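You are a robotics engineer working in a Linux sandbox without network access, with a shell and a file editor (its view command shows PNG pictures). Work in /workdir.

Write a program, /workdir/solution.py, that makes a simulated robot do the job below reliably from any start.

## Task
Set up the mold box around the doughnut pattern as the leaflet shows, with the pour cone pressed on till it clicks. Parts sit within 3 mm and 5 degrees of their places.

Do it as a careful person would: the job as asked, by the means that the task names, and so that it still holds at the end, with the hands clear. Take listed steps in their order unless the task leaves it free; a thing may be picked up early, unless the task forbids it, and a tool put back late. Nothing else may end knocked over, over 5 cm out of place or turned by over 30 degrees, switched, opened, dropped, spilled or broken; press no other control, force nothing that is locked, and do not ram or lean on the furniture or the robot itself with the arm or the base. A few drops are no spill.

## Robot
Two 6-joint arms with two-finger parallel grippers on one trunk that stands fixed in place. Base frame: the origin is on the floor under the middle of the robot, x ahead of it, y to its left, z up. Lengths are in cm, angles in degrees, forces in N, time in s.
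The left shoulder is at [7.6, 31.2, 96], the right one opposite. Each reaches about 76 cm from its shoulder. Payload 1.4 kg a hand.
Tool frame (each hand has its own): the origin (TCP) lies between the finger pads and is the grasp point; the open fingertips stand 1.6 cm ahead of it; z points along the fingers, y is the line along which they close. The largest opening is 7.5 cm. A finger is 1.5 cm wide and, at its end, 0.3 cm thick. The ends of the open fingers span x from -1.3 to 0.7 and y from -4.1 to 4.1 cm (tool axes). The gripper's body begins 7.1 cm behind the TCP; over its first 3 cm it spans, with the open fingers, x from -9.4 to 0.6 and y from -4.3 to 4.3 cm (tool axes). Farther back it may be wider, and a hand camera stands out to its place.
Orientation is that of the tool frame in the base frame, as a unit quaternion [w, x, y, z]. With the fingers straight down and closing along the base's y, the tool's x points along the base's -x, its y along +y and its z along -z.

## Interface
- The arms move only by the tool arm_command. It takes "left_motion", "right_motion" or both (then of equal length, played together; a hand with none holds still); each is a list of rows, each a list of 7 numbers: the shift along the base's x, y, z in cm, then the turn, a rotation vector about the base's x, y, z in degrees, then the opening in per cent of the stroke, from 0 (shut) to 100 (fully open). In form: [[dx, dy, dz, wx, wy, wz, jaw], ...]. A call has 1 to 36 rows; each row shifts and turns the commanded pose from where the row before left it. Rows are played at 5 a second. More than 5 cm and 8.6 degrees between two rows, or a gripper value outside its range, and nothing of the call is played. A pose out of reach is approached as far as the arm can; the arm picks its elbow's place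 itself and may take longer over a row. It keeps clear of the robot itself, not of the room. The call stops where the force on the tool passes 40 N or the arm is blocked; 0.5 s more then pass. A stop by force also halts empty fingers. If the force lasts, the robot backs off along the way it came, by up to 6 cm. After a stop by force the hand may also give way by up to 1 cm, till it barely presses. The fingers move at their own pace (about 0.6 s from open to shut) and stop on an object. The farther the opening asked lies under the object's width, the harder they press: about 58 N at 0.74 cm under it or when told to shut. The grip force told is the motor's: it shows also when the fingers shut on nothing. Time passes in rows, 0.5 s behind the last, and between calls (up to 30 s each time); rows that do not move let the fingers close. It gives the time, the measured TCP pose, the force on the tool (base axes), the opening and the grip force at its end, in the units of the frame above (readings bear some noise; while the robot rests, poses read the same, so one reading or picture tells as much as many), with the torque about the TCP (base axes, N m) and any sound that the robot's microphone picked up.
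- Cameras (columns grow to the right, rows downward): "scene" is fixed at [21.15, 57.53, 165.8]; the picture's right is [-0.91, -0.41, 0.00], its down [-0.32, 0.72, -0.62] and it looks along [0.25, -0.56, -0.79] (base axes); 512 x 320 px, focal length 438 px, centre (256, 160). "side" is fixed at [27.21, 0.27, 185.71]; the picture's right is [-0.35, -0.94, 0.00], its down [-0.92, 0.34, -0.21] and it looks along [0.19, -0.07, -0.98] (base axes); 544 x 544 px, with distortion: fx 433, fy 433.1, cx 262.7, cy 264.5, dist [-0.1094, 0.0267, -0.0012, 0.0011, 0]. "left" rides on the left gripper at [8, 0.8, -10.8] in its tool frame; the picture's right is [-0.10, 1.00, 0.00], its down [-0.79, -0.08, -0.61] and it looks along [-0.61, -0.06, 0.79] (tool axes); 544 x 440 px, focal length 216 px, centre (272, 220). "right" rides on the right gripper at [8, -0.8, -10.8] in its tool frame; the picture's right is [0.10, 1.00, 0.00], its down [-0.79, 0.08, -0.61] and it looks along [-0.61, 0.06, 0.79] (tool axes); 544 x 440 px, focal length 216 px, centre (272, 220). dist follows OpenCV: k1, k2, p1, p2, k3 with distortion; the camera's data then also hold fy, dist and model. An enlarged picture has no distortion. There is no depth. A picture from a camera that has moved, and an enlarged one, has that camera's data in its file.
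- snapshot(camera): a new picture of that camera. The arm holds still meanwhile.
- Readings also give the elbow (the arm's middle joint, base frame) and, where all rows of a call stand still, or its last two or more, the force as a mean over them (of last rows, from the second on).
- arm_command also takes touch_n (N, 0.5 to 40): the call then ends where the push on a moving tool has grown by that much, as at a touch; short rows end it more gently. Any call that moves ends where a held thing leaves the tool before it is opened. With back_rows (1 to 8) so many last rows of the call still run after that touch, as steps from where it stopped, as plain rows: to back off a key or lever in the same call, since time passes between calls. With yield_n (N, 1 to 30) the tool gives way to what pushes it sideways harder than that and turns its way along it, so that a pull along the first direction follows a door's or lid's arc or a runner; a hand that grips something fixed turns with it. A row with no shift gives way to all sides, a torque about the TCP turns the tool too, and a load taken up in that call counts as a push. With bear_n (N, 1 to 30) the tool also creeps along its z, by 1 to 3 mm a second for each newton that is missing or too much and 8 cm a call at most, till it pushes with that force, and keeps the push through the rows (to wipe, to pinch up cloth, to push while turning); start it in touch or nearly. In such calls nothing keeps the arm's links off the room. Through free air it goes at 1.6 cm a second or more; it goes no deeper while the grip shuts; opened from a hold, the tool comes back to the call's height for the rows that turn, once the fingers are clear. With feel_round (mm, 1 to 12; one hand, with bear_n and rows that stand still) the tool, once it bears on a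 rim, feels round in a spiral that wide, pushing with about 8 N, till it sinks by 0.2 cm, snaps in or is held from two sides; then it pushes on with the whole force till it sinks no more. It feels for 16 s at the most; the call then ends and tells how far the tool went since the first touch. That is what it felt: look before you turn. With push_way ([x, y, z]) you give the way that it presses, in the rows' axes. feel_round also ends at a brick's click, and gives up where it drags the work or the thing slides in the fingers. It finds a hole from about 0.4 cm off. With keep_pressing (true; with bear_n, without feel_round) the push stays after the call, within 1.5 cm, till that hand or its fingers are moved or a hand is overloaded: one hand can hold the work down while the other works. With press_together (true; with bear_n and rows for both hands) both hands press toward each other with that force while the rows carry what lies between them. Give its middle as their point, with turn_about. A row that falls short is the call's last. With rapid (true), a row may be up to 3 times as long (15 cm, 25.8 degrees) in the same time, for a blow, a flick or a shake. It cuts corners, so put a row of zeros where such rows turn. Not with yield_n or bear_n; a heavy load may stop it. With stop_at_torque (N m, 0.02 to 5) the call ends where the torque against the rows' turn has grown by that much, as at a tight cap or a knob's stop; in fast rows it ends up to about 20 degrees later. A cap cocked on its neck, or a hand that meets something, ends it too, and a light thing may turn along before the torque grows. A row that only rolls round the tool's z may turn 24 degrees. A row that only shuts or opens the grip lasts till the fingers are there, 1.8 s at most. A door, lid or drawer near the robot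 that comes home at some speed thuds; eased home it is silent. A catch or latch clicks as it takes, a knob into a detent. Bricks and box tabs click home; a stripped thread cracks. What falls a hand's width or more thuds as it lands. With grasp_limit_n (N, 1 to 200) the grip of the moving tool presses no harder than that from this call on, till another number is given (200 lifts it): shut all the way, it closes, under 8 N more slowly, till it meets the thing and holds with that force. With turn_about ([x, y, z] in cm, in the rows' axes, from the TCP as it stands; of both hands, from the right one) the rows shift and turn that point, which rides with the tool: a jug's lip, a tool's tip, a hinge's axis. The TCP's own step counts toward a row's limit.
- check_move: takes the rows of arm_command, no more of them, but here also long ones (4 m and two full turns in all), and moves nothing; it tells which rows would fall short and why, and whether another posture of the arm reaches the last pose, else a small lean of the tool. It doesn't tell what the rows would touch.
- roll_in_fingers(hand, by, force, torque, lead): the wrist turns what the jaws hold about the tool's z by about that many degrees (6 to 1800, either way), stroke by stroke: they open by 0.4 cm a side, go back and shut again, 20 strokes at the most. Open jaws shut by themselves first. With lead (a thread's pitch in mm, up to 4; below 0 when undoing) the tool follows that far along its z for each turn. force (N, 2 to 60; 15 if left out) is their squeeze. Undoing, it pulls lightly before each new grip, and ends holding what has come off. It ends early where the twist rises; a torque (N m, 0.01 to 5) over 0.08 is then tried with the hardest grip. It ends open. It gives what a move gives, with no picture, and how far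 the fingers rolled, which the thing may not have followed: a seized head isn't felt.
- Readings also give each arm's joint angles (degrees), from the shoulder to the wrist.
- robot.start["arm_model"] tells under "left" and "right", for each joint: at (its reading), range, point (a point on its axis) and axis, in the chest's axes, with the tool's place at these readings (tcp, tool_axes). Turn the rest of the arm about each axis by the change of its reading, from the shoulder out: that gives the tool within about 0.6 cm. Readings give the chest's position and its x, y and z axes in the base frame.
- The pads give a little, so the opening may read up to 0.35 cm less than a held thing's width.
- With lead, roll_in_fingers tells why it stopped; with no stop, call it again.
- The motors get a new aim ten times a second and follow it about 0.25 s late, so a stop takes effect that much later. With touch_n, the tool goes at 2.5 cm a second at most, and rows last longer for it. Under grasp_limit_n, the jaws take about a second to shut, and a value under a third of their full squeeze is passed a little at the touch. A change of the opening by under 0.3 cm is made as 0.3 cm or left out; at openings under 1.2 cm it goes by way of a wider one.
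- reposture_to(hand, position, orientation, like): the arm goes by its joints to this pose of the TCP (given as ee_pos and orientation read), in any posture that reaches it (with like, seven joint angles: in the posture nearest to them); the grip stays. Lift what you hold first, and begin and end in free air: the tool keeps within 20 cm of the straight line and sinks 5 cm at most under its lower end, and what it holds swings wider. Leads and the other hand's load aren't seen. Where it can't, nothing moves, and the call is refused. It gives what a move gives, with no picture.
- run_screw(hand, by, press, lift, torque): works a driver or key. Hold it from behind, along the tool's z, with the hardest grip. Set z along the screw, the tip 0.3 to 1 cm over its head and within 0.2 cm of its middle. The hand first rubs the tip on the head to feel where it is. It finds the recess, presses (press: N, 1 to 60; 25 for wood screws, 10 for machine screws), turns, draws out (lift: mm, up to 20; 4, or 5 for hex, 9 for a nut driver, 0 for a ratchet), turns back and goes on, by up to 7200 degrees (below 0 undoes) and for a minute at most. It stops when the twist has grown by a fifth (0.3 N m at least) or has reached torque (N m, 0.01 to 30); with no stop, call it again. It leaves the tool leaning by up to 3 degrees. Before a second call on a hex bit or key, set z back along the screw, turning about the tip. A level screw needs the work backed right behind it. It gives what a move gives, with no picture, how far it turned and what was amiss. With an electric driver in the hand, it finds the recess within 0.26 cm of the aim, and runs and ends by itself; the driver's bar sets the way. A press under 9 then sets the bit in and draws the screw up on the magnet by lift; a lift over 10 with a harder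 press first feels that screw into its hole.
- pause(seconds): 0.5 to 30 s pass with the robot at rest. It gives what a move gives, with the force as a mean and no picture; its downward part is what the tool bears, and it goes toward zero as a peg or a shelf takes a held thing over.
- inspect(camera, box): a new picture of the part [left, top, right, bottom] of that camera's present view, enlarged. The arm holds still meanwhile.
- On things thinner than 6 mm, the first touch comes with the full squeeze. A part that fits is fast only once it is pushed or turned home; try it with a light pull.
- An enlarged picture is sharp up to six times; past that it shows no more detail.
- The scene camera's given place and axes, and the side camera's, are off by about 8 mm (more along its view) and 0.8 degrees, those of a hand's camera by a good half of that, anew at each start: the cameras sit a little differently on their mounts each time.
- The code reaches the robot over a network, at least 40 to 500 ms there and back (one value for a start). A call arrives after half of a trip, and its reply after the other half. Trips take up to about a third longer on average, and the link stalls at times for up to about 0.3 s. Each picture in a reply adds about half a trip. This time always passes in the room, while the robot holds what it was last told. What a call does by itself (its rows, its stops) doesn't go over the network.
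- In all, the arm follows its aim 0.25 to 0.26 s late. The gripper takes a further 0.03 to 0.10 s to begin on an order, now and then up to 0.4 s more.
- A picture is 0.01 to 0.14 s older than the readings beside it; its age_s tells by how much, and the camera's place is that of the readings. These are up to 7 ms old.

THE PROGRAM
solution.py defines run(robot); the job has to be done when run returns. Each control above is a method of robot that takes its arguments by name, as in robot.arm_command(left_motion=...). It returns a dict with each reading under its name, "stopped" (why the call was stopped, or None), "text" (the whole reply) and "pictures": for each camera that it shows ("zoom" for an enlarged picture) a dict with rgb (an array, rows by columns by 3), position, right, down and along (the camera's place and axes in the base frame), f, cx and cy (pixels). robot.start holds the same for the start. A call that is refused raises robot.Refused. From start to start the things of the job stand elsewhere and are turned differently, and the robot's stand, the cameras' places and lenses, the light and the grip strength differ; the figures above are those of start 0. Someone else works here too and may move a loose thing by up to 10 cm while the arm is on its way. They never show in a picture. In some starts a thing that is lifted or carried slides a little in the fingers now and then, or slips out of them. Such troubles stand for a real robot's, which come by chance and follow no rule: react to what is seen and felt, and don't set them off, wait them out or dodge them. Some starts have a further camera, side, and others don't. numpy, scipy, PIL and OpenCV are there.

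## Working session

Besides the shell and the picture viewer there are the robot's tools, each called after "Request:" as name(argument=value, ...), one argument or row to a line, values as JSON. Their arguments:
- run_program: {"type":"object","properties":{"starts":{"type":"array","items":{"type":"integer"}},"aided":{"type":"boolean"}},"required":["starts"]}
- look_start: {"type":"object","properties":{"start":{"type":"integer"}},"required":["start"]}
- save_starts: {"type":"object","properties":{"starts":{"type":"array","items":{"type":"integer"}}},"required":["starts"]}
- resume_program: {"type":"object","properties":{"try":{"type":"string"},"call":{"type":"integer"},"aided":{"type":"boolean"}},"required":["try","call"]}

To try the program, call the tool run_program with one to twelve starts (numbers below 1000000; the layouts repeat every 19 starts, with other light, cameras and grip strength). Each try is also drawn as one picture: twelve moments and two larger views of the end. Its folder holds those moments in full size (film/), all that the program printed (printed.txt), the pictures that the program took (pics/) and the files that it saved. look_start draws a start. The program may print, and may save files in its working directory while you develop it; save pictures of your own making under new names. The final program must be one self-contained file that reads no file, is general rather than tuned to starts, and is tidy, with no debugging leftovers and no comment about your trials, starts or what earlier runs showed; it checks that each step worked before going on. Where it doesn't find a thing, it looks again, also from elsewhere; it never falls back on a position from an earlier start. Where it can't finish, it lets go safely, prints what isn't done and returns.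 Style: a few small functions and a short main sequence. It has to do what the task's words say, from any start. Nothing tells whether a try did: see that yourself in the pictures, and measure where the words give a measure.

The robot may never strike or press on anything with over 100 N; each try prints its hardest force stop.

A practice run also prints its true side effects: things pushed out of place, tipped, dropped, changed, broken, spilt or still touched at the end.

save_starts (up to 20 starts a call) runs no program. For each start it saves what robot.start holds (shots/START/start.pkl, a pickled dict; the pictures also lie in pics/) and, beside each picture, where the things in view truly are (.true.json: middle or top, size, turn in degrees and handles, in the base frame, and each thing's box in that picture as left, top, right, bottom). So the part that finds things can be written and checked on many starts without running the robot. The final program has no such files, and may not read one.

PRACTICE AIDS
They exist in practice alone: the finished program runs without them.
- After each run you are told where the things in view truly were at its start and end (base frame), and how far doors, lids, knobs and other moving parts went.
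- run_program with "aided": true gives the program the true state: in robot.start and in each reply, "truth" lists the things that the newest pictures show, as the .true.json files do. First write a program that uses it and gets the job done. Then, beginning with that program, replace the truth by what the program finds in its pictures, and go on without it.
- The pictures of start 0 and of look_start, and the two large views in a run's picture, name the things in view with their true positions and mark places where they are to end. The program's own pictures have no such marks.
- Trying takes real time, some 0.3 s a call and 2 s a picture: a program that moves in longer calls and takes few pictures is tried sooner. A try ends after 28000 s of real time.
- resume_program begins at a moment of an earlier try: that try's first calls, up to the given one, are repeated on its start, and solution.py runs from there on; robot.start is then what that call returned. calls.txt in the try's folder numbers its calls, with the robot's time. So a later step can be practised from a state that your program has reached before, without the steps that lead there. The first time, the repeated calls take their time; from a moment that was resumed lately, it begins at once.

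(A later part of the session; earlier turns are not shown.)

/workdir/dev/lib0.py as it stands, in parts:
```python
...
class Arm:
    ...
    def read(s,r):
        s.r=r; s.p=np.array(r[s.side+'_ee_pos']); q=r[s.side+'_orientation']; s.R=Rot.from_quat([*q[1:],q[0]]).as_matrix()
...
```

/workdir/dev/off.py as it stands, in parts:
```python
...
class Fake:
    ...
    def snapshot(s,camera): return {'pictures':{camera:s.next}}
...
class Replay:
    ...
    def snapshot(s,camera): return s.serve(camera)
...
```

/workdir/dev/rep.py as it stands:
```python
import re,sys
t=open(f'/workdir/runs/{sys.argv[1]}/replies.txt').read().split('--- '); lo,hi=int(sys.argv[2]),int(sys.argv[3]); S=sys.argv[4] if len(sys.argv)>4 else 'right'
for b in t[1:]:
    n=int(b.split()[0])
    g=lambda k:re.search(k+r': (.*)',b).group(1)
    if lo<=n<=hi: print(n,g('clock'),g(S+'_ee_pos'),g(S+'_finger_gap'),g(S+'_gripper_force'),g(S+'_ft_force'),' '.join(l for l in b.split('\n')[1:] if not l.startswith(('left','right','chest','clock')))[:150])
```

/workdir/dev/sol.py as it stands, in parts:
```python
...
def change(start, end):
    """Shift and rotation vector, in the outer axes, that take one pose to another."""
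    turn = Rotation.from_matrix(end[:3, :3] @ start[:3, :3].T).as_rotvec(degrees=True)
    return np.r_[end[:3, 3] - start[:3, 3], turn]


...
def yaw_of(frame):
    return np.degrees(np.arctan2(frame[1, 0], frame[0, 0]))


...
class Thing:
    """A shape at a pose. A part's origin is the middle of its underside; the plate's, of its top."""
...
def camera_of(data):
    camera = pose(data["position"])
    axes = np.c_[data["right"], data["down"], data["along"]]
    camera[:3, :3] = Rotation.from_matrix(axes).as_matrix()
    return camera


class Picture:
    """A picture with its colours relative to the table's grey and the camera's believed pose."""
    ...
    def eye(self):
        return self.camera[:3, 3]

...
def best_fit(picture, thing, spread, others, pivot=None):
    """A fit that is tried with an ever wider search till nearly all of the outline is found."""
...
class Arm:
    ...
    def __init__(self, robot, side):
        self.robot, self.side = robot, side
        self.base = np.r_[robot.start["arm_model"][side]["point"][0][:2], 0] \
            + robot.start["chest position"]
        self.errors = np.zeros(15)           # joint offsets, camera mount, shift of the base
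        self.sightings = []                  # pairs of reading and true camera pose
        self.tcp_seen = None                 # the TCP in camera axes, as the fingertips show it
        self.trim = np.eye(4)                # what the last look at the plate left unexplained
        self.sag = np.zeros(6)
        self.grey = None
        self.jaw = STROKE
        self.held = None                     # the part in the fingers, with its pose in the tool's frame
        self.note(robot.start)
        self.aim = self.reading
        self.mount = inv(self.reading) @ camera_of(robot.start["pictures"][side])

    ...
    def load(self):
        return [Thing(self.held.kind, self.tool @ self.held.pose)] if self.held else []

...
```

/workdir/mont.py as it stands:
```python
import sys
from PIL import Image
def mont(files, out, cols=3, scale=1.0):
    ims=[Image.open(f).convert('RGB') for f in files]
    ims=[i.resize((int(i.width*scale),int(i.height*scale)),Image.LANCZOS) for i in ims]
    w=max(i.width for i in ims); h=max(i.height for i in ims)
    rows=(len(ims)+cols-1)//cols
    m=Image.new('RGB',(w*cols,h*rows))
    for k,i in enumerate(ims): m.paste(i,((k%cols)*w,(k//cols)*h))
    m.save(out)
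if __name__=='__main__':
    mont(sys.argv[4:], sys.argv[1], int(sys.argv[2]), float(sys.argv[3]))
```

Request:
run_program(
  starts=[38,41,42,43,45,46,47,49,50,52,54,55],
)

```text
start 38: the program ran to its end; ended at 1127 s after 436 calls; force stops 0; side effects: none; picture: runs/035_start38/film.png
truly, at the start (base frame, cm): doughnut pattern middle [42.8, -25.4, 74.9], turned 26.0 degrees; corner post middle [49.6, 17.4, 77.5], turned -23.0 degrees; corner post middle [66.3, 2.7, 77.5], turned -17.0 degrees; corner post middle [55.7, -13.7, 77.5], turned 31.0 degrees; corner post middle [45.2, -13.8, 77.5], turned -169.0 degrees; mold panel middle [59.6, 33.8, 77.3], turned -23.0 degrees; mold panel middle [58.2, 30.5, 77.3], turned -23.0 degrees; mold panel middle [56.8, 27.2, 77.3], turned -23.0 degrees; mold panel middle [55.4, 23.9, 77.3], turned -23.0 degrees; pour cone middle [46.2, -7.9, 75.8], turned 124.0 degrees; letter c block middle [41.8, -43.5, 75.6], turned -90.0 degrees; letter a block middle [41.8, -36.0, 75.6], turned -90.0 degrees; display sign middle [49.8, 61.2, 83.5], turned 180.0 degrees; letter t block middle [50.3, -43.5, 75.6], turned -90.0 degrees; letter m block middle [50.3, -36.0, 75.6], turned -90.0 degrees; tube lid middle [40.8, 71.0, 74.7], turned 180.0 degrees
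truly, at the end (base frame, cm): doughnut pattern middle [52.8, 5.3, 77.1], turned 49.0 degrees; corner post middle [58.8, 11.5, 78.3], turned 0.0 degrees; corner post middle [46.8, 11.5, 78.3], turned -90.0 degrees; corner post middle [58.8, -0.5, 78.3], turned 0.0 degrees; corner post middle [46.8, -0.5, 78.3], turned -180.0 degrees; mold panel middle [46.8, 5.4, 79.0], turned -90.0 degrees; mold panel middle [52.8, 11.4, 79.0], turned 0.0 degrees; mold panel middle [52.9, -0.6, 79.0], turned 0.0 degrees; mold panel middle [58.8, 5.5, 79.0], turned -90.0 degrees; pour cone middle [52.8, 5.5, 79.8], turned 157.0 degrees; letter c block middle [41.8, -43.5, 75.6], turned -90.0 degrees; letter a block middle [41.8, -36.0, 75.6], turned -90.0 degrees; display sign middle [49.8, 61.2, 83.5], turned 180.0 degrees; letter t block middle [50.3, -43.5, 75.6], turned -90.0 degrees; letter m block middle [50.3, -36.0, 75.6], turned -90.0 degrees; sign rest middle [49.8, 61.5, 75.0], turned -90.0 degrees
TROUBLE #220 the post is not where it was [10.7, 27.1]

start 41: the program ran to its end; ended at 777 s after 292 calls; force stops 0; side effects: none; picture: runs/035_start41/film.png
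truly, at the start (base frame, cm): doughnut pattern middle [40.2, -33.2, 74.9], turned 97.0 degrees; corner post middle [36.5, -12.5, 77.5], turned 146.0 degrees; corner post middle [50.8, -23.2, 77.5], turned 47.0 degrees; corner post middle [44.3, -13.5, 77.5], turned 179.0 degrees; corner post middle [50.4, -31.8, 77.5], turned -25.0 degrees; mold panel middle [51.7, 27.4, 77.3], turned 12.0 degrees; mold panel middle [52.4, 23.9, 77.3], turned 12.0 degrees; mold panel middle [53.2, 20.4, 77.3], turned 12.0 degrees; mold panel middle [53.9, 16.9, 77.3], turned 12.0 degrees; pour cone middle [56.8, -28.2, 75.8], turned -119.0 degrees; letter c block middle [36.8, -48.5, 75.6], turned -90.0 degrees; display sign middle [44.8, 56.2, 83.5], turned 180.0 degrees; letter a block middle [36.8, -41.0, 75.6], turned -90.0 degrees; letter t block middle [45.3, -48.5, 75.6], turned -90.0 degrees; sign rest middle [44.8, 56.5, 75.0], turned -90.0 degrees; letter m block middle [45.3, -41.0, 75.6], turned -90.0 degrees
truly, at the end (base frame, cm): doughnut pattern middle [47.8, 0.6, 77.1], turned 137.0 degrees; corner post middle [53.8, 6.5, 78.3], turned 180.0 degrees; corner post middle [53.8, -5.5, 78.3], turned 0.0 degrees; corner post middle [41.8, 6.5, 78.3], turned -91.0 degrees; corner post middle [46.4, -29.9, 75.0], turned -28.0 degrees; mold panel middle [51.7, 27.4, 77.3], turned 12.0 degrees; mold panel middle [52.4, 23.9, 77.3], turned 12.0 degrees; mold panel middle [53.2, 20.4, 77.3], turned 12.0 degrees; mold panel middle [53.9, 16.9, 77.3], turned 12.0 degrees; pour cone middle [47.8, 0.5, 79.8], turned -78.0 degrees; mold base middle [47.8, 0.5, 76.5], turned -90.0 degrees; slotted block middle [52.8, 22.1, 74.8], turned -78.0 degrees; display sign middle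 [44.8, 56.2, 83.5], turned 180.0 degrees; sign rest middle [44.8, 56.5, 75.0], turned -90.0 degrees; tube lid middle [35.8, 66.0, 74.7], turned 180.0 degrees; leaflet middle [76.6, -8.6, 87.3], turned -104.0 degrees
TROUBLE #174 the post slipped out of the fingers [27.0, 14.6]
TROUBLE #292 no post was found [26.7, 9.9]

start 42: the program ran to its end; ended at 1025 s after 393 calls; force stops 0; side effects: none; picture: runs/035_start42/film.png
truly, at the start (base frame, cm): doughnut pattern middle [53.5, -26.9, 74.9], turned -166.0 degrees; corner post middle [34.9, -34.7, 77.5], turned 20.0 degrees; corner post middle [60.4, -15.1, 77.5], turned -76.0 degrees; corner post middle [28.8, -11.1, 77.5], turned -155.0 degrees; corner post middle [49.7, -40.7, 77.5], turned 60.0 degrees; mold panel middle [56.6, 17.0, 77.3], turned -15.0 degrees; mold panel middle [55.6, 13.5, 77.3], turned -15.0 degrees; mold panel middle [54.7, 10.0, 77.3], turned -15.0 degrees; mold panel middle [53.7, 6.5, 77.3], turned -15.0 degrees; pour cone middle [42.5, -23.8, 75.8], turned 61.0 degrees; display sign middle [44.8, 46.2, 83.5], turned 180.0 degrees; tube lid middle [35.8, 56.0, 74.7], turned 180.0 degrees; sign rest middle [44.8, 46.5, 75.0], turned -90.0 degrees; mold base middle [47.8, -9.5, 76.5], turned -90.0 degrees; tube lid middle [44.6, 56.0, 74.7], turned 180.0 degrees; ballast weight middle [35.8, 65.0, 75.4], turned 180.0 degrees
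truly, at the end (base frame, cm): doughnut pattern middle [47.9, -9.4, 77.1], turned -135.0 degrees; corner post middle [53.8, -15.5, 78.3], turned 90.0 degrees; corner post middle [53.8, -3.5, 78.3], turned -90.0 degrees; corner post middle [41.8, -15.5, 78.3], turned 180.0 degrees; corner post middle [41.8, -3.5, 78.3], turned 90.0 degrees; mold panel middle [47.9, -15.5, 79.0], turned 0.0 degrees; mold panel middle [41.8, -9.5, 79.0], turned -90.0 degrees; mold panel middle [47.8, -3.5, 79.0], turned 0.0 degrees; mold panel middle [53.8, -9.5, 79.0], turned 90.0 degrees; pour cone middle [47.8, -9.5, 79.8], turned 75.0 degrees; display sign middle [44.8, 46.2, 83.5], turned 180.0 degrees; letter a block middle [36.8, -51.0, 75.6], turned -90.0 degrees; tube lid middle [35.8, 56.0, 74.7], turned 180.0 degrees; letter m block middle [45.3, -51.0, 75.6], turned -90.0 degrees; sign rest middle [44.8, 46.5, 75.0], turned -90.0 degrees; letter c block middle [36.8, -58.5, 75.6], turned -90.0 degrees

start 43: the program ran to its end; ended at 940 s after 367 calls; force stops 0; side effects: none; picture: runs/035_start43/film.png
truly, at the start (base frame, cm): doughnut pattern middle [37.6, -14.9, 74.9], turned 162.0 degrees; corner post middle [57.3, -29.2, 77.5], turned -46.0 degrees; corner post middle [60.7, -3.4, 77.5], turned 61.0 degrees; corner post middle [44.5, -26.1, 77.5], turned -128.0 degrees; corner post middle [46.2, -12.4, 77.5], turned -135.0 degrees; mold panel middle [58.9, 26.4, 77.3], turned -14.0 degrees; mold panel middle [58.0, 22.9, 77.3], turned -14.0 degrees; mold panel middle [57.1, 19.4, 77.3], turned -14.0 degrees; mold panel middle [56.3, 15.9, 77.3], turned -14.0 degrees; pour cone middle [46.2, -18.6, 75.8], turned 137.0 degrees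; letter c block middle [36.8, -48.5, 75.6], turned -90.0 degrees; letter a block middle [36.8, -41.0, 75.6], turned -90.0 degrees; display sign middle [44.8, 56.2, 83.5], turned 180.0 degrees; letter t block middle [45.3, -48.5, 75.6], turned -90.0 degrees; letter m block middle [45.3, -41.0, 75.6], turned -90.0 degrees; sign rest middle [44.8, 56.5, 75.0], turned -90.0 degrees
truly, at the end (base frame, cm): doughnut pattern middle [47.9, 0.4, 77.1], turned 180.0 degrees; corner post middle [53.8, -5.5, 78.3], turned -90.0 degrees; corner post middle [41.8, 6.5, 78.3], turned 0.0 degrees; corner post middle [41.8, -5.5, 78.3], turned -91.0 degrees; corner post middle [53.8, 6.5, 78.3], turned -90.0 degrees; mold panel middle [41.9, 0.5, 79.0], turned -90.0 degrees; mold panel middle [47.9, 6.5, 79.0], turned -1.0 degrees; mold panel middle [53.8, 0.5, 79.0], turned -90.0 degrees; mold panel middle [47.9, -5.6, 79.0], turned 0.0 degrees; pour cone middle [47.8, 0.5, 79.8], turned 93.0 degrees; display sign middle [44.8, 56.2, 83.5], turned 180.0 degrees; letter a block middle [36.8, -41.0, 75.6], turned -90.0 degrees; letter c block middle [36.8, -48.5, 75.6], turned -90.0 degrees; letter m block middle [45.3, -41.0, 75.6], turned -90.0 degrees; sign rest middle [44.8, 56.5, 75.0], turned -90.0 degrees; letter t block middle [45.3, -48.5, 75.6], turned -90.0 degrees

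start 45: the program ran to its end; ended at 213 s after 80 calls; force stops 0; side effects: none; picture: runs/035_start45/film.png
truly, at the start (base frame, cm): doughnut pattern middle [28.5, -23.8, 74.9], turned -69.0 degrees; corner post middle [39.9, -16.7, 77.5], turned 50.0 degrees; corner post middle [35.2, -22.4, 77.5], turned -127.0 degrees; corner post middle [43.3, -23.1, 77.5], turned 12.0 degrees; corner post middle [40.5, -12.4, 77.5], turned -95.0 degrees; mold panel middle [33.9, 31.0, 77.3], turned 27.0 degrees; mold panel middle [35.5, 27.8, 77.3], turned 27.0 degrees; mold panel middle [37.1, 24.6, 77.3], turned 27.0 degrees; mold panel middle [38.8, 21.4, 77.3], turned 27.0 degrees; pour cone middle [53.1, -19.6, 75.8], turned 56.0 degrees; slotted block middle [36.3, 26.2, 74.8], turned -63.0 degrees; mold base middle [47.8, 5.5, 76.5], turned -90.0 degrees; letter a block middle [36.8, -36.0, 75.6], turned -90.0 degrees; letter m block middle [45.3, -36.0, 75.6], turned -90.0 degrees; letter c block middle [36.8, -43.5, 75.6], turned -90.0 degrees; letter t block middle [45.3, -43.5, 75.6], turned -90.0 degrees
truly, at the end (base frame, cm): doughnut pattern middle [28.5, -23.8, 74.9], turned -69.0 degrees; corner post middle [39.9, -16.7, 77.5], turned 50.0 degrees; corner post middle [35.2, -22.4, 77.5], turned -127.0 degrees; corner post middle [43.3, -23.1, 77.5], turned 12.0 degrees; corner post middle [40.5, -12.4, 77.5], turned -95.0 degrees; mold panel middle [33.9, 31.0, 77.3], turned 27.0 degrees; mold panel middle [35.5, 27.8, 77.3], turned 27.0 degrees; mold panel middle [37.1, 24.6, 77.3], turned 27.0 degrees; mold panel middle [38.8, 21.4, 77.3], turned 27.0 degrees; pour cone middle [53.1, -19.6, 75.8], turned 56.0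 degrees; letter a block middle [36.8, -36.0, 75.6], turned -90.0 degrees; letter m block middle [45.3, -36.0, 75.6], turned -90.0 degrees; letter c block middle [36.8, -43.5, 75.6], turned -90.0 degrees; letter t block middle [45.3, -43.5, 75.6], turned -90.0 degrees; brass thumb nut middle [53.8, -41.0, 74.7], turned 180.0 degrees; slotted block middle [36.3, 26.2, 74.8], turned -63.0 degrees
TROUBLE #80 the grasp missed the doughnut [27.0, 4.9]

start 46: the program ran to its end; ended at 825 s after 329 calls; force stops 0; side effects: none; picture: runs/035_start46/film.png
truly, at the start (base frame, cm): doughnut pattern middle [41.8, -28.7, 74.9], turned -129.0 degrees; corner post middle [52.7, 21.4, 77.5], turned -146.0 degrees; corner post middle [38.7, -14.9, 77.5], turned 0.0 degrees; corner post middle [61.1, -10.7, 77.5], turned 55.0 degrees; corner post middle [61.0, -22.4, 77.5], turned -153.0 degrees; mold panel middle [45.0, 29.5, 77.3], turned -22.0 degrees; mold panel middle [43.6, 26.1, 77.3], turned -22.0 degrees; mold panel middle [42.3, 22.8, 77.3], turned -22.0 degrees; mold panel middle [41.0, 19.4, 77.3], turned -22.0 degrees; pour cone middle [35.9, -8.5, 75.8], turned -140.0 degrees; display sign middle [49.8, 61.2, 83.5], turned 180.0 degrees; slotted block middle [43.0, 24.5, 74.8], turned -112.0 degrees; sign rest middle [49.8, 61.5, 75.0], turned -90.0 degrees; letter a block middle [41.8, -36.0, 75.6], turned -90.0 degrees; tube lid middle [40.8, 71.0, 74.7], turned 180.0 degrees; letter m block middle [50.3, -36.0, 75.6], turned -90.0 degrees
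truly, at the end (base frame, cm): doughnut pattern middle [52.7, 5.4, 77.1], turned -106.0 degrees; corner post middle [58.8, 11.5, 78.3], turned 180.0 degrees; corner post middle [46.8, 11.5, 78.3], turned 90.0 degrees; corner post middle [58.8, -0.5, 78.3], turned 0.0 degrees; corner post middle [46.8, -0.5, 78.3], turned -180.0 degrees; mold panel middle [46.8, 5.5, 79.0], turned -90.0 degrees; mold panel middle [52.9, 11.5, 79.0], turned 0.0 degrees; mold panel middle [52.8, -0.6, 79.0], turned 0.0 degrees; mold panel middle [58.8, 5.6, 79.0], turned -90.0 degrees; pour cone middle [52.8, 5.5, 79.8], turned -113.0 degrees; letter c block middle [41.8, -43.5, 75.6], turned -90.0 degrees; letter a block middle [41.8, -36.0, 75.6], turned -90.0 degrees; letter t block middle [50.3, -43.5, 75.6], turned -90.0 degrees; letter m block middle [50.3, -36.0, 75.6], turned -90.0 degrees; slotted block middle [43.0, 24.6, 74.8], turned -112.0 degrees; display sign middle [49.8, 61.2, 83.5], turned 180.0 degrees

start 47: the program ran to its end; ended at 821 s after 324 calls; force stops 0; side effects: none; picture: runs/035_start47/film.png
truly, at the start (base frame, cm): doughnut pattern middle [52.0, -8.7, 74.9], turned 81.0 degrees; corner post middle [47.0, -22.5, 77.5], turned -113.0 degrees; corner post middle [40.0, -13.2, 77.5], turned -112.0 degrees; corner post middle [48.7, -15.6, 77.5], turned 23.0 degrees; corner post middle [68.2, -15.6, 77.5], turned 116.0 degrees; mold panel middle [40.9, 30.9, 77.3], turned 3.0 degrees; mold panel middle [41.1, 27.3, 77.3], turned 3.0 degrees; mold panel middle [41.3, 23.7, 77.3], turned 3.0 degrees; mold panel middle [41.5, 20.1, 77.3], turned 3.0 degrees; pour cone middle [32.2, -0.8, 75.8], turned -113.0 degrees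; letter c block middle [36.8, -43.5, 75.6], turned -90.0 degrees; letter a block middle [36.8, -36.0, 75.6], turned -90.0 degrees; letter t block middle [45.3, -43.5, 75.6], turned -90.0 degrees; letter m block middle [45.3, -36.0, 75.6], turned -90.0 degrees; printing bed middle [45.8, -65.0, 75.9], turned -90.0 degrees; brass thumb nut middle [53.8, -41.0, 74.7], turned 180.0 degrees
truly, at the end (base frame, cm): doughnut pattern middle [47.9, 5.6, 77.1], turned 79.0 degrees; corner post middle [41.8, -0.5, 78.3], turned -90.0 degrees; corner post middle [53.8, 11.5, 78.3], turned -90.0 degrees; corner post middle [41.8, 11.5, 78.3], turned 90.0 degrees; corner post middle [53.8, -0.5, 78.3], turned 90.0 degrees; mold panel middle [41.7, 5.6, 79.0], turned -90.0 degrees; mold panel middle [47.9, 11.5, 79.0], turned -1.0 degrees; mold panel middle [47.9, -0.6, 79.0], turned 0.0 degrees; mold panel middle [53.8, 5.6, 79.0], turned -90.0 degrees; pour cone middle [47.8, 5.5, 79.8], turned -102.0 degrees; letter c block middle [36.8, -43.5, 75.6], turned -90.0 degrees; letter a block middle [36.8, -36.0, 75.6], turned -90.0 degrees; letter t block middle [45.3, -43.5, 75.6], turned -90.0 degrees; letter m block middle [45.3, -36.0, 75.6], turned -90.0 degrees; display sign middle [44.8, 61.2, 83.5], turned 180.0 degrees; slotted block middle [41.2, 25.5, 74.8], turned -87.0 degrees

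start 49: the program ran to its end; ended at 1073 s after 374 calls; force stops 0; side effects: mold wall0 is still touched; picture: runs/035_start49/film.png
truly, at the start (base frame, cm): doughnut pattern middle [34.0, -11.4, 74.9], turned 110.0 degrees; corner post middle [65.9, -22.1, 77.5], turned -158.0 degrees; corner post middle [48.3, -15.6, 77.5], turned -116.0 degrees; corner post middle [60.8, 18.0, 77.5], turned 109.0 degrees; corner post middle [47.4, -20.6, 77.5], turned -127.0 degrees; mold panel middle [40.7, 38.9, 77.3], turned -25.0 degrees; mold panel middle [39.2, 35.6, 77.3], turned -25.0 degrees; mold panel middle [37.6, 32.4, 77.3], turned -25.0 degrees; mold panel middle [36.1, 29.1, 77.3], turned -25.0 degrees; pour cone middle [31.1, 13.4, 75.8], turned 151.0 degrees; letter c block middle [36.8, -38.5, 75.6], turned -90.0 degrees; letter a block middle [36.8, -31.0, 75.6], turned -90.0 degrees; letter t block middle [45.3, -38.5, 75.6], turned -90.0 degrees; letter m block middle [45.3, -31.0, 75.6], turned -90.0 degrees; mold base middle [47.8, 10.5, 76.5], turned -90.0 degrees; slotted block middle [38.4, 34.0, 74.8], turned -115.0 degrees
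truly, at the end (base frame, cm): doughnut pattern middle [47.9, 10.3, 77.1], turned 137.0 degrees; corner post middle [53.8, 4.5, 78.3], turned -180.0 degrees; corner post middle [53.8, 16.5, 78.3], turned -90.0 degrees; corner post middle [41.8, 4.5, 78.3], turned 180.0 degrees; corner post middle [41.8, 16.4, 78.3], turned -90.0 degrees; mold panel middle [42.2, 10.0, 85.3], turned -89.0 degrees; mold panel middle [47.9, 4.4, 79.0], turned 0.0 degrees; mold panel middle [47.9, 16.4, 79.0], turned 0.0 degrees; mold panel middle [53.8, 10.6, 79.0], turned -90.0 degrees; pour cone middle [47.8, 10.5, 79.8], turned 150.0 degrees; mold base middle [47.8, 10.5, 76.5], turned -90.0 degrees; letter c block middle [36.8, -38.5, 75.6], turned -90.0 degrees; slotted block middle [38.5, 34.2, 74.8], turned -115.0 degrees; letter a block middle [36.8, -31.0, 75.6], turned -90.0 degrees; letter t block middle [45.3, -38.5, 75.6], turned -90.0 degrees; letter m block middle [45.3, -31.0, 75.6], turned -90.0 degrees
TROUBLE #374 the panel did not go in [13.1, 27.0]

start 50: the program ran to its end; ended at 720 s after 252 calls; force stops 0; side effects: none; picture: runs/035_start50/film.png
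truly, at the start (base frame, cm): doughnut pattern middle [57.8, -14.4, 74.9], turned 176.0 degrees; corner post middle [41.5, -18.9, 77.5], turned -42.0 degrees; corner post middle [47.7, -17.8, 77.5], turned -126.0 degrees; corner post middle [54.2, -24.2, 77.5], turned -134.0 degrees; corner post middle [33.5, -18.8, 77.5], turned 49.0 degrees; mold panel middle [57.3, 23.7, 77.3], turned -27.0 degrees; mold panel middle [55.7, 20.5, 77.3], turned -27.0 degrees; mold panel middle [54.0, 17.3, 77.3], turned -27.0 degrees; mold panel middle [52.4, 14.0, 77.3], turned -27.0 degrees; pour cone middle [31.0, -6.0, 75.8], turned -99.0 degrees; letter c block middle [36.8, -48.5, 75.6], turned -90.0 degrees; letter a block middle [36.8, -41.0, 75.6], turned -90.0 degrees; display sign middle [44.8, 56.2, 83.5], turned 180.0 degrees; letter t block middle [45.3, -48.5, 75.6], turned -90.0 degrees; letter m block middle [45.3, -41.0, 75.6], turned -90.0 degrees; sign rest middle [44.8, 56.5, 75.0], turned -90.0 degrees
truly, at the end (base frame, cm): doughnut pattern middle [47.9, 0.5, 77.1], turned -166.0 degrees; corner post middle [41.5, -18.9, 77.5], turned -42.0 degrees; corner post middle [47.7, -17.8, 77.5], turned -126.0 degrees; corner post middle [54.2, -24.2, 77.5], turned -134.0 degrees; corner post middle [33.5, -18.8, 77.5], turned 49.0 degrees; mold panel middle [57.3, 23.7, 77.3], turned -27.0 degrees; mold panel middle [55.7, 20.5, 77.3], turned -27.0 degrees; mold panel middle [54.0, 17.3, 77.3], turned -27.0 degrees; mold panel middle [52.4, 14.0, 77.3], turned -27.0 degrees; pour cone middle [30.6, -10.6, 75.4], turned -13.0 degrees; mold base middle [47.8, 0.5, 76.5], turned -90.0 degrees; slotted block middle [54.9, 18.9, 74.8], turned -117.0 degrees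; display sign middle [44.8, 56.2, 83.5], turned 180.0 degrees; sign rest middle [44.8, 56.5, 75.0], turned -90.0 degrees; leaflet middle [78.5, 7.4, 87.3], turned -87.0 degrees; tube lid middle [35.8, 66.0, 74.7], turned 180.0 degrees
TROUBLE #99 the cone is not where it was [27.1, 7.7]
TROUBLE #180 the cone slipped out of the fingers [13.3, 26.8]
TROUBLE #252 no cone was found [27.0, 15.8]

start 52: the program ran to its end; ended at 963 s after 344 calls; force stops 0; side effects: none; picture: runs/035_start52/film.png
truly, at the start (base frame, cm): doughnut pattern middle [37.0, 2.7, 74.9], turned 134.0 degrees; corner post middle [41.1, -31.6, 77.5], turned -153.0 degrees; corner post middle [57.7, -8.8, 77.5], turned -18.0 degrees; corner post middle [49.1, -9.8, 77.5], turned -89.0 degrees; corner post middle [50.8, -23.8, 77.5], turned -128.0 degrees; mold panel middle [45.2, 29.6, 77.3], turned -6.0 degrees; mold panel middle [44.9, 26.1, 77.3], turned -6.0 degrees; mold panel middle [44.5, 22.5, 77.3], turned -6.0 degrees; mold panel middle [44.2, 18.9, 77.3], turned -6.0 degrees; pour cone middle [56.3, -26.6, 75.8], turned -72.0 degrees; display sign middle [49.8, 61.2, 83.5], turned 180.0 degrees; tube lid middle [40.8, 71.0, 74.7], turned 180.0 degrees; sign rest middle [49.8, 61.5, 75.0], turned -90.0 degrees; letter a block middle [41.8, -36.0, 75.6], turned -90.0 degrees; mold base middle [52.8, 5.5, 76.5], turned -90.0 degrees; slotted block middle [44.7, 24.3, 74.8], turned -96.0 degrees
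truly, at the end (base frame, cm): doughnut pattern middle [52.9, 5.4, 77.1], turned 144.0 degrees; corner post middle [46.8, -0.5, 78.3], turned 180.0 degrees; corner post middle [58.8, 11.5, 78.3], turned 0.0 degrees; corner post middle [46.8, 11.5, 78.3], turned -89.0 degrees; corner post middle [58.8, -0.5, 78.3], turned -90.0 degrees; mold panel middle [52.9, -0.6, 79.0], turned 0.0 degrees; mold panel middle [58.8, 5.6, 79.0], turned -90.0 degrees; mold panel middle [46.9, 5.5, 79.0], turned -90.0 degrees; mold panel middle [52.9, 11.5, 79.0], turned 0.0 degrees; pour cone middle [52.8, 5.5, 79.8], turned -1.0 degrees; letter c block middle [41.8, -43.5, 75.6], turned -90.0 degrees; letter a block middle [41.8, -36.0, 75.6], turned -90.0 degrees; letter t block middle [50.3, -43.5, 75.6], turned -90.0 degrees; letter m block middle [50.3, -36.0, 75.6], turned -90.0 degrees; slotted block middle [44.7, 24.3, 74.8], turned -96.0 degrees; display sign middle [49.8, 61.2, 83.5], turned 180.0 degrees

start 54: the program ran to its end; ended at 733 s after 273 calls; force stops 0; side effects: none; picture: runs/035_start54/film.png
truly, at the start (base frame, cm): doughnut pattern middle [37.1, 16.8, 74.9], turned 125.0 degrees; corner post middle [54.3, -29.4, 77.5], turned 135.0 degrees; corner post middle [55.1, -19.3, 77.5], turned -149.0 degrees; corner post middle [40.0, -13.1, 77.5], turned -172.0 degrees; corner post middle [42.3, -27.7, 77.5], turned -50.0 degrees; mold panel middle [55.8, 25.9, 77.3], turned 11.0 degrees; mold panel middle [56.5, 22.4, 77.3], turned 11.0 degrees; mold panel middle [57.2, 18.8, 77.3], turned 11.0 degrees; mold panel middle [57.9, 15.3, 77.3], turned 11.0 degrees; pour cone middle [40.2, -22.6, 75.8], turned -91.0 degrees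; display sign middle [44.8, 56.2, 83.5], turned -180.0 degrees; mold base middle [47.8, 0.5, 76.5], turned -90.0 degrees; tube lid middle [35.8, 66.0, 74.7], turned 180.0 degrees; sign rest middle [44.8, 56.5, 75.0], turned -90.0 degrees; tube lid middle [44.6, 66.0, 74.7], turned 180.0 degrees; letter a block middle [36.8, -41.0, 75.6], turned -90.0 degrees
truly, at the end (base frame, cm): doughnut pattern middle [47.9, 0.5, 77.1], turned 108.0 degrees; corner post middle [53.8, -5.5, 78.3], turned 180.0 degrees; corner post middle [53.4, -19.6, 75.0], turned 22.0 degrees; corner post middle [41.8, -5.5, 78.3], turned 180.0 degrees; corner post middle [53.8, 6.5, 78.3], turned -90.0 degrees; mold panel middle [55.8, 25.9, 77.3], turned 11.0 degrees; mold panel middle [56.5, 22.4, 77.3], turned 11.0 degrees; mold panel middle [57.2, 18.8, 77.3], turned 11.0 degrees; mold panel middle [57.9, 15.3, 77.3], turned 11.0 degrees; pour cone middle [47.8, 0.5, 79.8], turned -148.0 degrees; mold base middle [47.8, 0.5, 76.5], turned -90.0 degrees; display sign middle [44.8, 56.2, 83.5], turned -180.0 degrees; leaflet middle [70.9, -10.5, 87.3], turned -90.0 degrees; slotted block middle [56.8, 20.6, 74.8], turned -79.0 degrees; sign rest middle [44.8, 56.5, 75.0], turned -90.0 degrees; letter m block middle [45.3, -41.0, 75.6], turned -90.0 degrees
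TROUBLE #172 the post slipped out of the fingers [27.1, 7.4]
TROUBLE #273 no post was found [27.1, 10.1]

start 55: the program ran to its end; ended at 444 s after 176 calls; force stops 0; side effects: none; picture: runs/035_start55/film.png
truly, at the start (base frame, cm): doughnut pattern middle [50.2, -15.2, 74.9], turned -172.0 degrees; corner post middle [66.6, 2.5, 77.5], turned 157.0 degrees; corner post middle [63.1, 17.6, 77.5], turned 38.0 degrees; corner post middle [43.2, -15.4, 77.5], turned -112.0 degrees; corner post middle [40.1, -21.3, 77.5], turned 128.0 degrees; mold panel middle [49.2, 30.5, 77.3], turned 29.0 degrees; mold panel middle [50.9, 27.4, 77.3], turned 29.0 degrees; mold panel middle [52.6, 24.2, 77.3], turned 29.0 degrees; mold panel middle [54.4, 21.1, 77.3], turned 29.0 degrees; pour cone middle [58.2, -15.4, 75.8], turned -82.0 degrees; letter c block middle [41.8, -43.5, 75.6], turned -90.0 degrees; letter a block middle [41.8, -36.0, 75.6], turned -90.0 degrees; letter t block middle [50.3, -43.5, 75.6], turned -90.0 degrees; letter m block middle [50.3, -36.0, 75.6], turned -90.0 degrees; display sign middle [49.8, 61.2, 83.5], turned 180.0 degrees; tube lid middle [40.8, 71.0, 74.7], turned 180.0 degrees
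truly, at the end (base frame, cm): doughnut pattern middle [52.7, 5.4, 77.1], turned -118.0 degrees; corner post middle [58.8, -0.5, 78.3], turned -180.0 degrees; corner post middle [61.6, 19.5, 75.0], turned 44.0 degrees; corner post middle [43.2, -15.4, 77.5], turned -112.0 degrees; corner post middle [40.1, -21.3, 77.5], turned 128.0 degrees; mold panel middle [49.2, 30.6, 77.3], turned 29.0 degrees; mold panel middle [50.9, 27.4, 77.3], turned 29.0 degrees; mold panel middle [52.6, 24.3, 77.3], turned 29.0 degrees; mold panel middle [54.4, 21.1, 77.3], turned 29.0 degrees; pour cone middle [52.8, 5.5, 79.8], turned -67.0 degrees; slotted block middle [51.8, 25.8, 74.8], turned -61.0 degrees; mold base middle [52.8, 5.5, 76.5], turned -90.0 degrees; letter c block middle [41.8, -43.5, 75.6], turned -90.0 degrees; leaflet middle [85.1, -0.1, 87.3], turned -98.0 degrees; letter a block middle [41.8, -36.0, 75.6], turned -90.0 degrees; letter t block middle [50.3, -43.5, 75.6], turned -90.0 degrees
TROUBLE #176 the grasp missed the post [4.6, 27.1]
```

```bash
cd /workdir/dev; for n in 45 49 55 41 54 50; do echo == $n; cat ../runs/035_start$n/log.txt | tail -12; done; python3 rep.py 035_start45 70 80 right; python3 rep.py 035_start55 166 176 left;  ls ../runs/035_start45/fits ../runs/035_start55/fits | tail -40
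```

```text
== 45
#71 doughnut r1.8 t20 a-0 h15>43 [ 28. -23.]>[48.  5.]
== 49
  entered [-0.2  -0.29  4.66] True
#247 panel l0.6 t25 a0 h-26>-1 [38. 33.]>[48. 17.]
  entered [-0.17  0.1   4.92] True
#276 panel l0.7 t25 a0 h-26>-1 [39. 36.]>[47.  5.]
  entered [-0.24  0.17  4.79] True
#303 panel l0.7 t25 a0 h-26>-91 [41. 40.]>[41. 11.]
  entered [0.17 0.17 5.56] False
  entered [0.21 0.25 5.53] False
  entered [0.22 0.25 5.51] False
  entered [0.25 0.16 5.56] False
  entered [0.26 0.32 5.54] False
  entered [0.27 0.26 5.53] False
== 55
#72 doughnut r2.5 t30 a-1 h0>45 [ 49. -14.]>[51.  7.]
  entered [ 0.16 -0.09  0.87] True
#95 cone r0.6 t30 a-0 h30>45 [ 57. -14.]>[51.  7.]
  entered [-0.09 -0.04  0.31] True
#122 post r4.0 t60 a0 h60>55 [65.  4.]>[ 57. -14.] RELAY
#143 post r0.6 t50 a0 h-20>0 [ 57. -14.]>[57.  1.]
  entered [-0.14 -0.25  0.39] True
#166 post l2.0 t40 a0 h33>0 [62. 19.]>[57. 13.]
== 41
#75 doughnut r1.7 t20 a-0 h0>41 [ 36. -34.]>[47. -1.]
  entered [-0.21 -0.05  0.45] True
#99 cone r0.1 t20 a-0 h0>41 [ 54. -31.]>[47. -1.]
  entered [ 0.3  -0.19  0.92] False
  entered [-0.05  0.06  0.48] True
#137 post l0.4 t50 a0 h-37>-4 [ 35. -14.]>[53.  4.]
  entered [-0.12  0.17  0.63] True
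#163 post r0.5 t50 a0 h-30>-4 [ 47. -34.]>[52. -8.]
#245 post r0.6 t50 a0 h41>-4 [ 48. -25.]>[52. -8.]
  entered [-0.21  0.16  0.38] True
#267 post r0.6 t50 a0 h-5>86 [ 43. -15.]>[41.  5.]
  entered [0.05 0.24 0.62] True
== 54
#67 doughnut l1.7 t20 a-0 h-15>-27 [34. 18.]>[46.  3.]
  entered [-0.15 -0.05  0.45] True
#91 cone r0.6 t20 a-0 h105>48 [ 40. -21.]>[46.  3.]
  entered [-0.12 -0.1   0.27] True
#117 post r0.8 t50 a0 h-46>3 [ 54. -26.]>[52. -3.]
  entered [-0.3   0.03  0.21] True
#141 post r0.7 t50 a0 h41>3 [ 42. -26.]>[52.  9.]
  entered [ 0.08 -0.23  0.06] True
#164 post r0.5 t50 a0 h35>3 [ 54. -17.]>[40. -4.]
#248 post r0.5 t50 a0 h16>3 [ 39. -11.]>[40. -4.]
  entered [-0.17  0.18  0.52] True
== 50
#70 doughnut r1.6 t15 a-0 h15>29 [ 58. -13.]>[48.  2.]
  entered [-0.16 -0.04  0.47] True
#96 cone r0.1 t20 a-0 h45>29 [31. -5.]>[48.  2.]
#170 cone l0.1 t20 a-0 h-60>-31 [ 31. -10.]>[48.  2.]
70 181.8 [44.38, 2.51, 90.16] 7.49 0.0 [-3.1, -1.6, -1.0] 
72 201.0 [28.61, -23.81, 80.18] 7.49 0.0 [-0.4, 0.1, 0.7] 
75 202.2 [27.44, -24.03, 79.02] 7.49 0.0 [0.6, 0.5, -0.7] 
76 203.0 [27.44, -24.04, 79.02] 7.49 0.0 [-0.2, 0.7, 0.0] 
77 206.4 [28.2, -23.8, 79.31] 7.49 0.0 [-1.3, -0.4, 0.7] 
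78 207.2 [28.17, -23.75, 79.25] 7.49 0.1 [-0.2, -1.3, 1.2] 
79 208.0 [28.16, -23.75, 79.25] 7.49 0.0 [-0.9, -0.4, 1.3] 
80 213.4 [28.25, -23.79, 79.22] 0.0 0.0 [1.1, -0.6, -0.4] 
166 414.4 [30.83, 39.15, 100.77] 7.49 0.2 [0.4, 0.5, 0.4] 
167 421.4 [30.83, 39.15, 100.77] 7.49 0.1 [-0.1, -0.1, 0.4] 
168 426.6 [63.42, 18.28, 83.81] 3.82 0.1 [2.4, -0.7, 0.8] 
171 431.0 [63.67, 18.22, 82.81] 3.82 0.1 [3.3, -0.7, -0.1] 
172 434.4 [63.6, 18.13, 82.89] 3.82 0.0 [2.9, -0.9, 0.8] 
173 437.9 [63.28, 18.36, 82.31] 3.82 0.1 [0.9, 0.2, 0.3] 
174 439.9 [63.86, 18.18, 78.3] 3.82 0.0 [-7.9, 2.2, 0.5] 
175 442.6 [63.57, 18.25, 77.85] 3.82 0.0 [1.4, 0.3, -0.3] 
176 444.0 [63.59, 18.26, 77.87] 0.0 46.4 [1.0, -0.5, 0.2] 

../runs/035_start55/fits:
001_plate.jpg
002_doughnut.jpg
002_doughnut.pkl
003_plate.jpg
004_plate.jpg
005_doughnut.jpg
005_doughnut.pkl
006_plate.jpg
007_cone.jpg
007_cone.pkl
008_plate.jpg
009_plate.jpg
010_cone.jpg
010_cone.pkl
011_plate.jpg
012_post.jpg
012_post.pkl
013_plate.jpg
014_post.jpg
014_post.pkl
015_post.jpg
015_post.pkl
016_post.jpg
016_post.pkl
017_post.jpg
017_post.pkl
018_post.jpg
018_post.pkl
019_plate.jpg
020_post.jpg
020_post.pkl
021_plate.jpg
022_plate.jpg
023_post.jpg
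023_post.pkl
024_plate.jpg
025_post.jpg
025_post.pkl
```

```bash
cd /workdir/dev; python3 - <<'E'
t=open('/workdir/runs/035_start45/replies.txt').read().split('--- ')
for b in t[1:]:
    n=int(b.split()[0])
    if n in (72,75,77,78,79): print(n,[l for l in b.split('\n')[1:] if not l.startswith(('left','chest','clock'))])
E
ls ../runs/035_start45/fits; cd ..; python3 mont.py pics/a.png 4 0.7 runs/035_start45/fits/*.jpg runs/035_start55/fits/02[45]*.jpg $(ls runs/035_start55/pics/*_left.png | tail -1)
```

```text
72 ['right_ee_pos: [28.61, -23.81, 80.18]', 'right_orientation: [0.178, -0.114, 0.977, 0.014]', 'right_ft_force: [-0.4, 0.1, 0.7]', 'right_wrist_torque: [0.06, 0.0, -0.02]', 'right_finger_gap: 7.49', 'right_gripper_force: 0.0', 'right_joint angles: [16.1, -0.7, 0.0, 150.6, 9.6, 91.7, 2.4]', 'right_elbow: [7.59, -29.49, 122.4]', "right joints allow a turn about the tool's z of: [120.0, -110.0]", '']
75 ['right_ee_pos: [27.44, -24.03, 79.02]', 'right_orientation: [0.168, -0.111, 0.98, 0.01]', 'right_ft_force: [0.6, 0.5, -0.7]', 'right_wrist_torque: [0.0, 0.01, 0.05]', 'right_finger_gap: 7.49', 'right_gripper_force: 0.0', 'right_joint angles: [16.6, 0.4, 0.0, 153.1, 7.3, 92.2, 3.3]', 'right_elbow: [8.11, -29.4, 122.39]', "right hand out of reach, approached as far as the arm can: row 1 (row 1: the arm would meet the robot's body; short by 0.4 cm and 0.0 degrees)", "right joints allow a turn about the tool's z of: [120.0, -90.0]", '']
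77 ['right_ee_pos: [28.2, -23.8, 79.31]', 'right_orientation: [0.18, -0.114, 0.977, 0.013]', 'right_ft_force: [-1.3, -0.4, 0.7]', 'right_mean force: [-1.95, -0.72, 0.49]', 'right_wrist_torque: [0.01, 0.03, -0.01]', 'right_finger_gap: 7.49', 'right_gripper_force: 0.0', 'right_joint angles: [16.5, 0.3, 0.0, 152.6, 6.4, 92.0, 2.8]', 'right_elbow: [8.11, -29.4, 122.39]', "right joints allow a turn about the tool's z of: [120.0, -100.0]", '']
78 ['right_ee_pos: [28.17, -23.75, 79.25]', 'right_orientation: [0.179, -0.115, 0.977, 0.014]', 'right_ft_force: [-0.2, -1.3, 1.2]', 'right_wrist_torque: [-0.02, 0.02, 0.02]', 'right_finger_gap: 7.49', 'right_gripper_force: 0.1', 'right_joint angles: [16.6, 0.5, 0.0, 152.6, 6.2, 92.0, 2.8]', 'right_elbow: [8.19, -29.39, 122.4]', "right hand out of reach, approached as far as the arm can: row 1 (row 1: the arm would meet the robot's body; short by 0.8 cm and 0.0 degrees)", "right joints allow a turn about the tool's z of: [0.0, -100.0]", '']
79 ['right_ee_pos: [28.16, -23.75, 79.25]', 'right_orientation: [0.179, -0.115, 0.977, 0.014]', 'right_ft_force: [-0.9, -0.4, 1.3]', 'right_wrist_torque: [0.0, 0.02, 0.01]', 'right_finger_gap: 7.49', 'right_gripper_force: 0.0', 'right_joint angles: [16.6, 0.5, 0.0, 152.6, 6.2, 92.0, 2.8]', 'right_elbow: [8.19, -29.39, 122.4]', "right hand out of reach, approached as far as the arm can: row 1 (row 1: the arm would meet the robot's body; short by 3.5 cm and 0.0 degrees)", "right joints allow a turn about the tool's z of: [0.0, -100.0]", '']
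001_plate.jpg
002_doughnut.jpg
002_doughnut.pkl
```

View /workdir/pics/a.png

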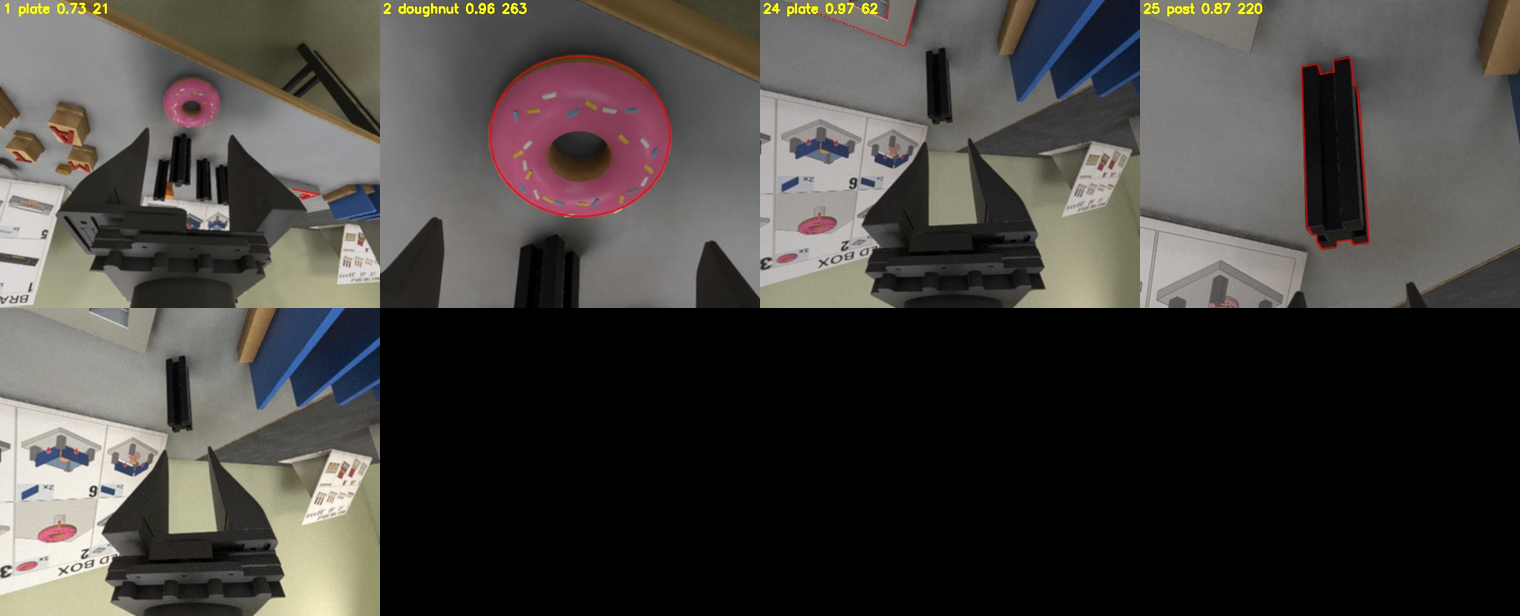

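```bash
cd /workdir/dev; python3 - <<'E'
t=open('/workdir/runs/035_start55/replies.txt').read().split('--- ')
for b in t[1:]:
    n=int(b.split()[0])
    if n in (168,171,172,173,174,175,176): print(n,[l[5:] for l in b.split('\n')[1:] if l.startswith('left') and any(k in l for k in('pos','orient','ft_','joint a','torque','hand'))])
from off import *
d,cam,grey,(k,P),spread,oth,piv=pickle.load(open('/workdir/runs/035_start55/fits/025_post.pkl','rb'))
pic=Picture(d,cam,grey,[]); t=Thing(k,P); r=best_fit(pic,t,spread,[],piv); print(P[:3,3],yaw_of(P),change(P,r.pose),r.support,r.swell,cam[:3,3])
print(np.linalg.norm(d['position']-cam[:3,3]),d['position'])
c=pickle.load(open('/workdir/runs/035_start55/ck_t176.pkl','rb')); a=c['arms'][0]; print(a['errors'],change(np.eye(4),a['trim']),a['tcp_seen'],c['plate'][:3,3],yaw_of(c['plate'])); print([(k,p[:3,3],yaw_of(p)) for k,p in c['loose'] if k=='post'])
print(c['arms'][1]['errors'],c['arms'][1]['tcp_seen'])
E
ls ../runs/035_start55/film
```

```text
168 ['ee_pos: [63.42, 18.28, 83.81]', 'orientation: [0.294, -0.259, 0.914, 0.107]', 'ft_force: [2.4, -0.7, 0.8]', 'wrist_torque: [0.03, 0.09, -0.06]', 'finger_gap: 3.82', 'gripper_force: 0.1', 'joint angles: [16.6, 67.9, 0.0, 34.4, 53.3, 118.0, 42.1]', 'elbow: [31.41, 22.4, 105.89]']
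171 ['ee_pos: [63.67, 18.22, 82.81]', 'orientation: [0.296, -0.294, 0.901, 0.12]', 'ft_force: [3.3, -0.7, -0.1]', 'mean force: [3.71, -1.46, -0.31]', 'wrist_torque: [0.04, 0.01, -0.04]', 'finger_gap: 3.82', 'gripper_force: 0.1', 'joint angles: [17.1, 73.5, 0.0, 25.5, 58.6, 120.6, 47.1]', 'elbow: [32.1, 22.02, 103.5]']
172 ['ee_pos: [63.6, 18.13, 82.89]', 'orientation: [0.298, -0.297, 0.899, 0.119]', 'ft_force: [2.9, -0.9, 0.8]', 'mean force: [0.56, 0.08, 0.47]', 'wrist_torque: [0.0, 0.02, -0.05]', 'finger_gap: 3.82', 'gripper_force: 0.0', 'joint angles: [17.2, 72.8, 0.0, 26.8, 58.0, 120.8, 47.6]', 'elbow: [32.01, 21.9, 103.79]']
173 ['ee_pos: [63.28, 18.36, 82.31]', 'orientation: [0.29, -0.293, 0.902, 0.127]', 'ft_force: [0.9, 0.2, 0.3]', 'mean force: [-0.17, 0.19, -0.07]', 'wrist_torque: [0.03, 0.01, -0.01]', 'finger_gap: 3.82', 'gripper_force: 0.1', 'joint angles: [17.2, 73.4, 0.0, 26.6, 58.6, 120.9, 47.2]', 'elbow: [32.11, 21.91, 103.49]']
174 ['ee_pos: [63.86, 18.18, 78.3]', 'orientation: [0.297, -0.297, 0.9, 0.118]', 'ft_force: [-7.9, 2.2, 0.5]', 'wrist_torque: [-0.01, -0.09, 0.02]', 'finger_gap: 3.82', 'gripper_force: 0.0', 'joint angles: [17.1, 74.5, 0.0, 33.8, 49.2, 120.5, 47.3]', 'elbow: [32.21, 21.91, 102.99]']
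175 ['ee_pos: [63.57, 18.25, 77.85]', 'orientation: [0.29, -0.294, 0.903, 0.123]', 'ft_force: [1.4, 0.3, -0.3]', 'mean force: [1.13, -0.24, -0.31]', 'wrist_torque: [-0.01, 0.03, -0.02]', 'finger_gap: 3.82', 'gripper_force: 0.0', 'joint angles: [17.0, 75.4, 0.0, 32.8, 50.3, 120.4, 47.1]', 'elbow: [32.3, 21.91, 102.7]']
176 ['ee_pos: [63.59, 18.26, 77.87]', 'orientation: [0.29, -0.294, 0.903, 0.123]', 'ft_force: [1.0, -0.5, 0.2]', 'mean force: [0.99, -0.36, -0.26]', 'wrist_torque: [0.02, -0.01, 0.0]', 'finger_gap: 0.0', 'gripper_force: 46.4', 'joint angles: [17.0, 75.5, 0.0, 32.7, 50.3, 120.4, 47.1]', 'elbow: [32.3, 21.9, 102.61]']
[61.84 19.09 74.  ] 33.166813380981296 [-0.24  0.05  0.06  0.14  0.09  4.1 ] 0.866966169582933 0.7893150874882388 [49.95 13.32 87.47]
2.7692406498159796 [52.28 11.85 87.73]
[ 0.14 -0.19  0.95 -4.71 -0.77  0.34  0.31 -0.38  0.45  0.03 -0.03  0.08 -3.26  0.9   0.6 ] [-1.03  0.38  0.18  0.09  0.33 -0.06] [-0.24  0.14 12.92] [51.37  6.88 76.2 ] 0.3158555166264965
[('post', array([61.6 , 19.14, 74.  ]), np.float64(37.267130360055646)), ('post', array([ 38.92, -19.86,  74.  ]), np.float64(37.94973814630433)), ('post', array([ 41.97, -13.99,  74.  ]), np.float64(66.82225771112995))]
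[-0.16 -0.24  2.1  -0.04 -0.89  0.03  0.29 -0.55 -0.09 -0.15  0.16 -0.08 -0.59  1.19  0.48] [-0.3   0.24 13.49]
00_0s.png
01_29s.png
02_50s.png
03_78s.png
04_100s.png
05_129s.png
06_153s.png
07_213s.png
08_252s.png
09_312s.png
10_372s.png
11_444s.png
```

```bash
cd /workdir; cat > solution.py <<'E'
def run(robot):
    r=robot.snapshot(camera='left')
    print([(t['centre'],t['yaw']) for t in r['truth'] if t['name']=='corner post'] if isinstance(r['truth'],list) else r['truth'])
E
sed -n 166,176p runs/035_start55/calls.txt
```

```text
166 414.4 s arm_command
167 421.4 s arm_command
168 426.6 s arm_command
169 426.8 s snapshot
170 427.1 s inspect
171 431.0 s arm_command
172 434.4 s arm_command
173 437.9 s arm_command
174 439.9 s arm_command
175 442.6 s arm_command
176 444.0 s arm_command
```

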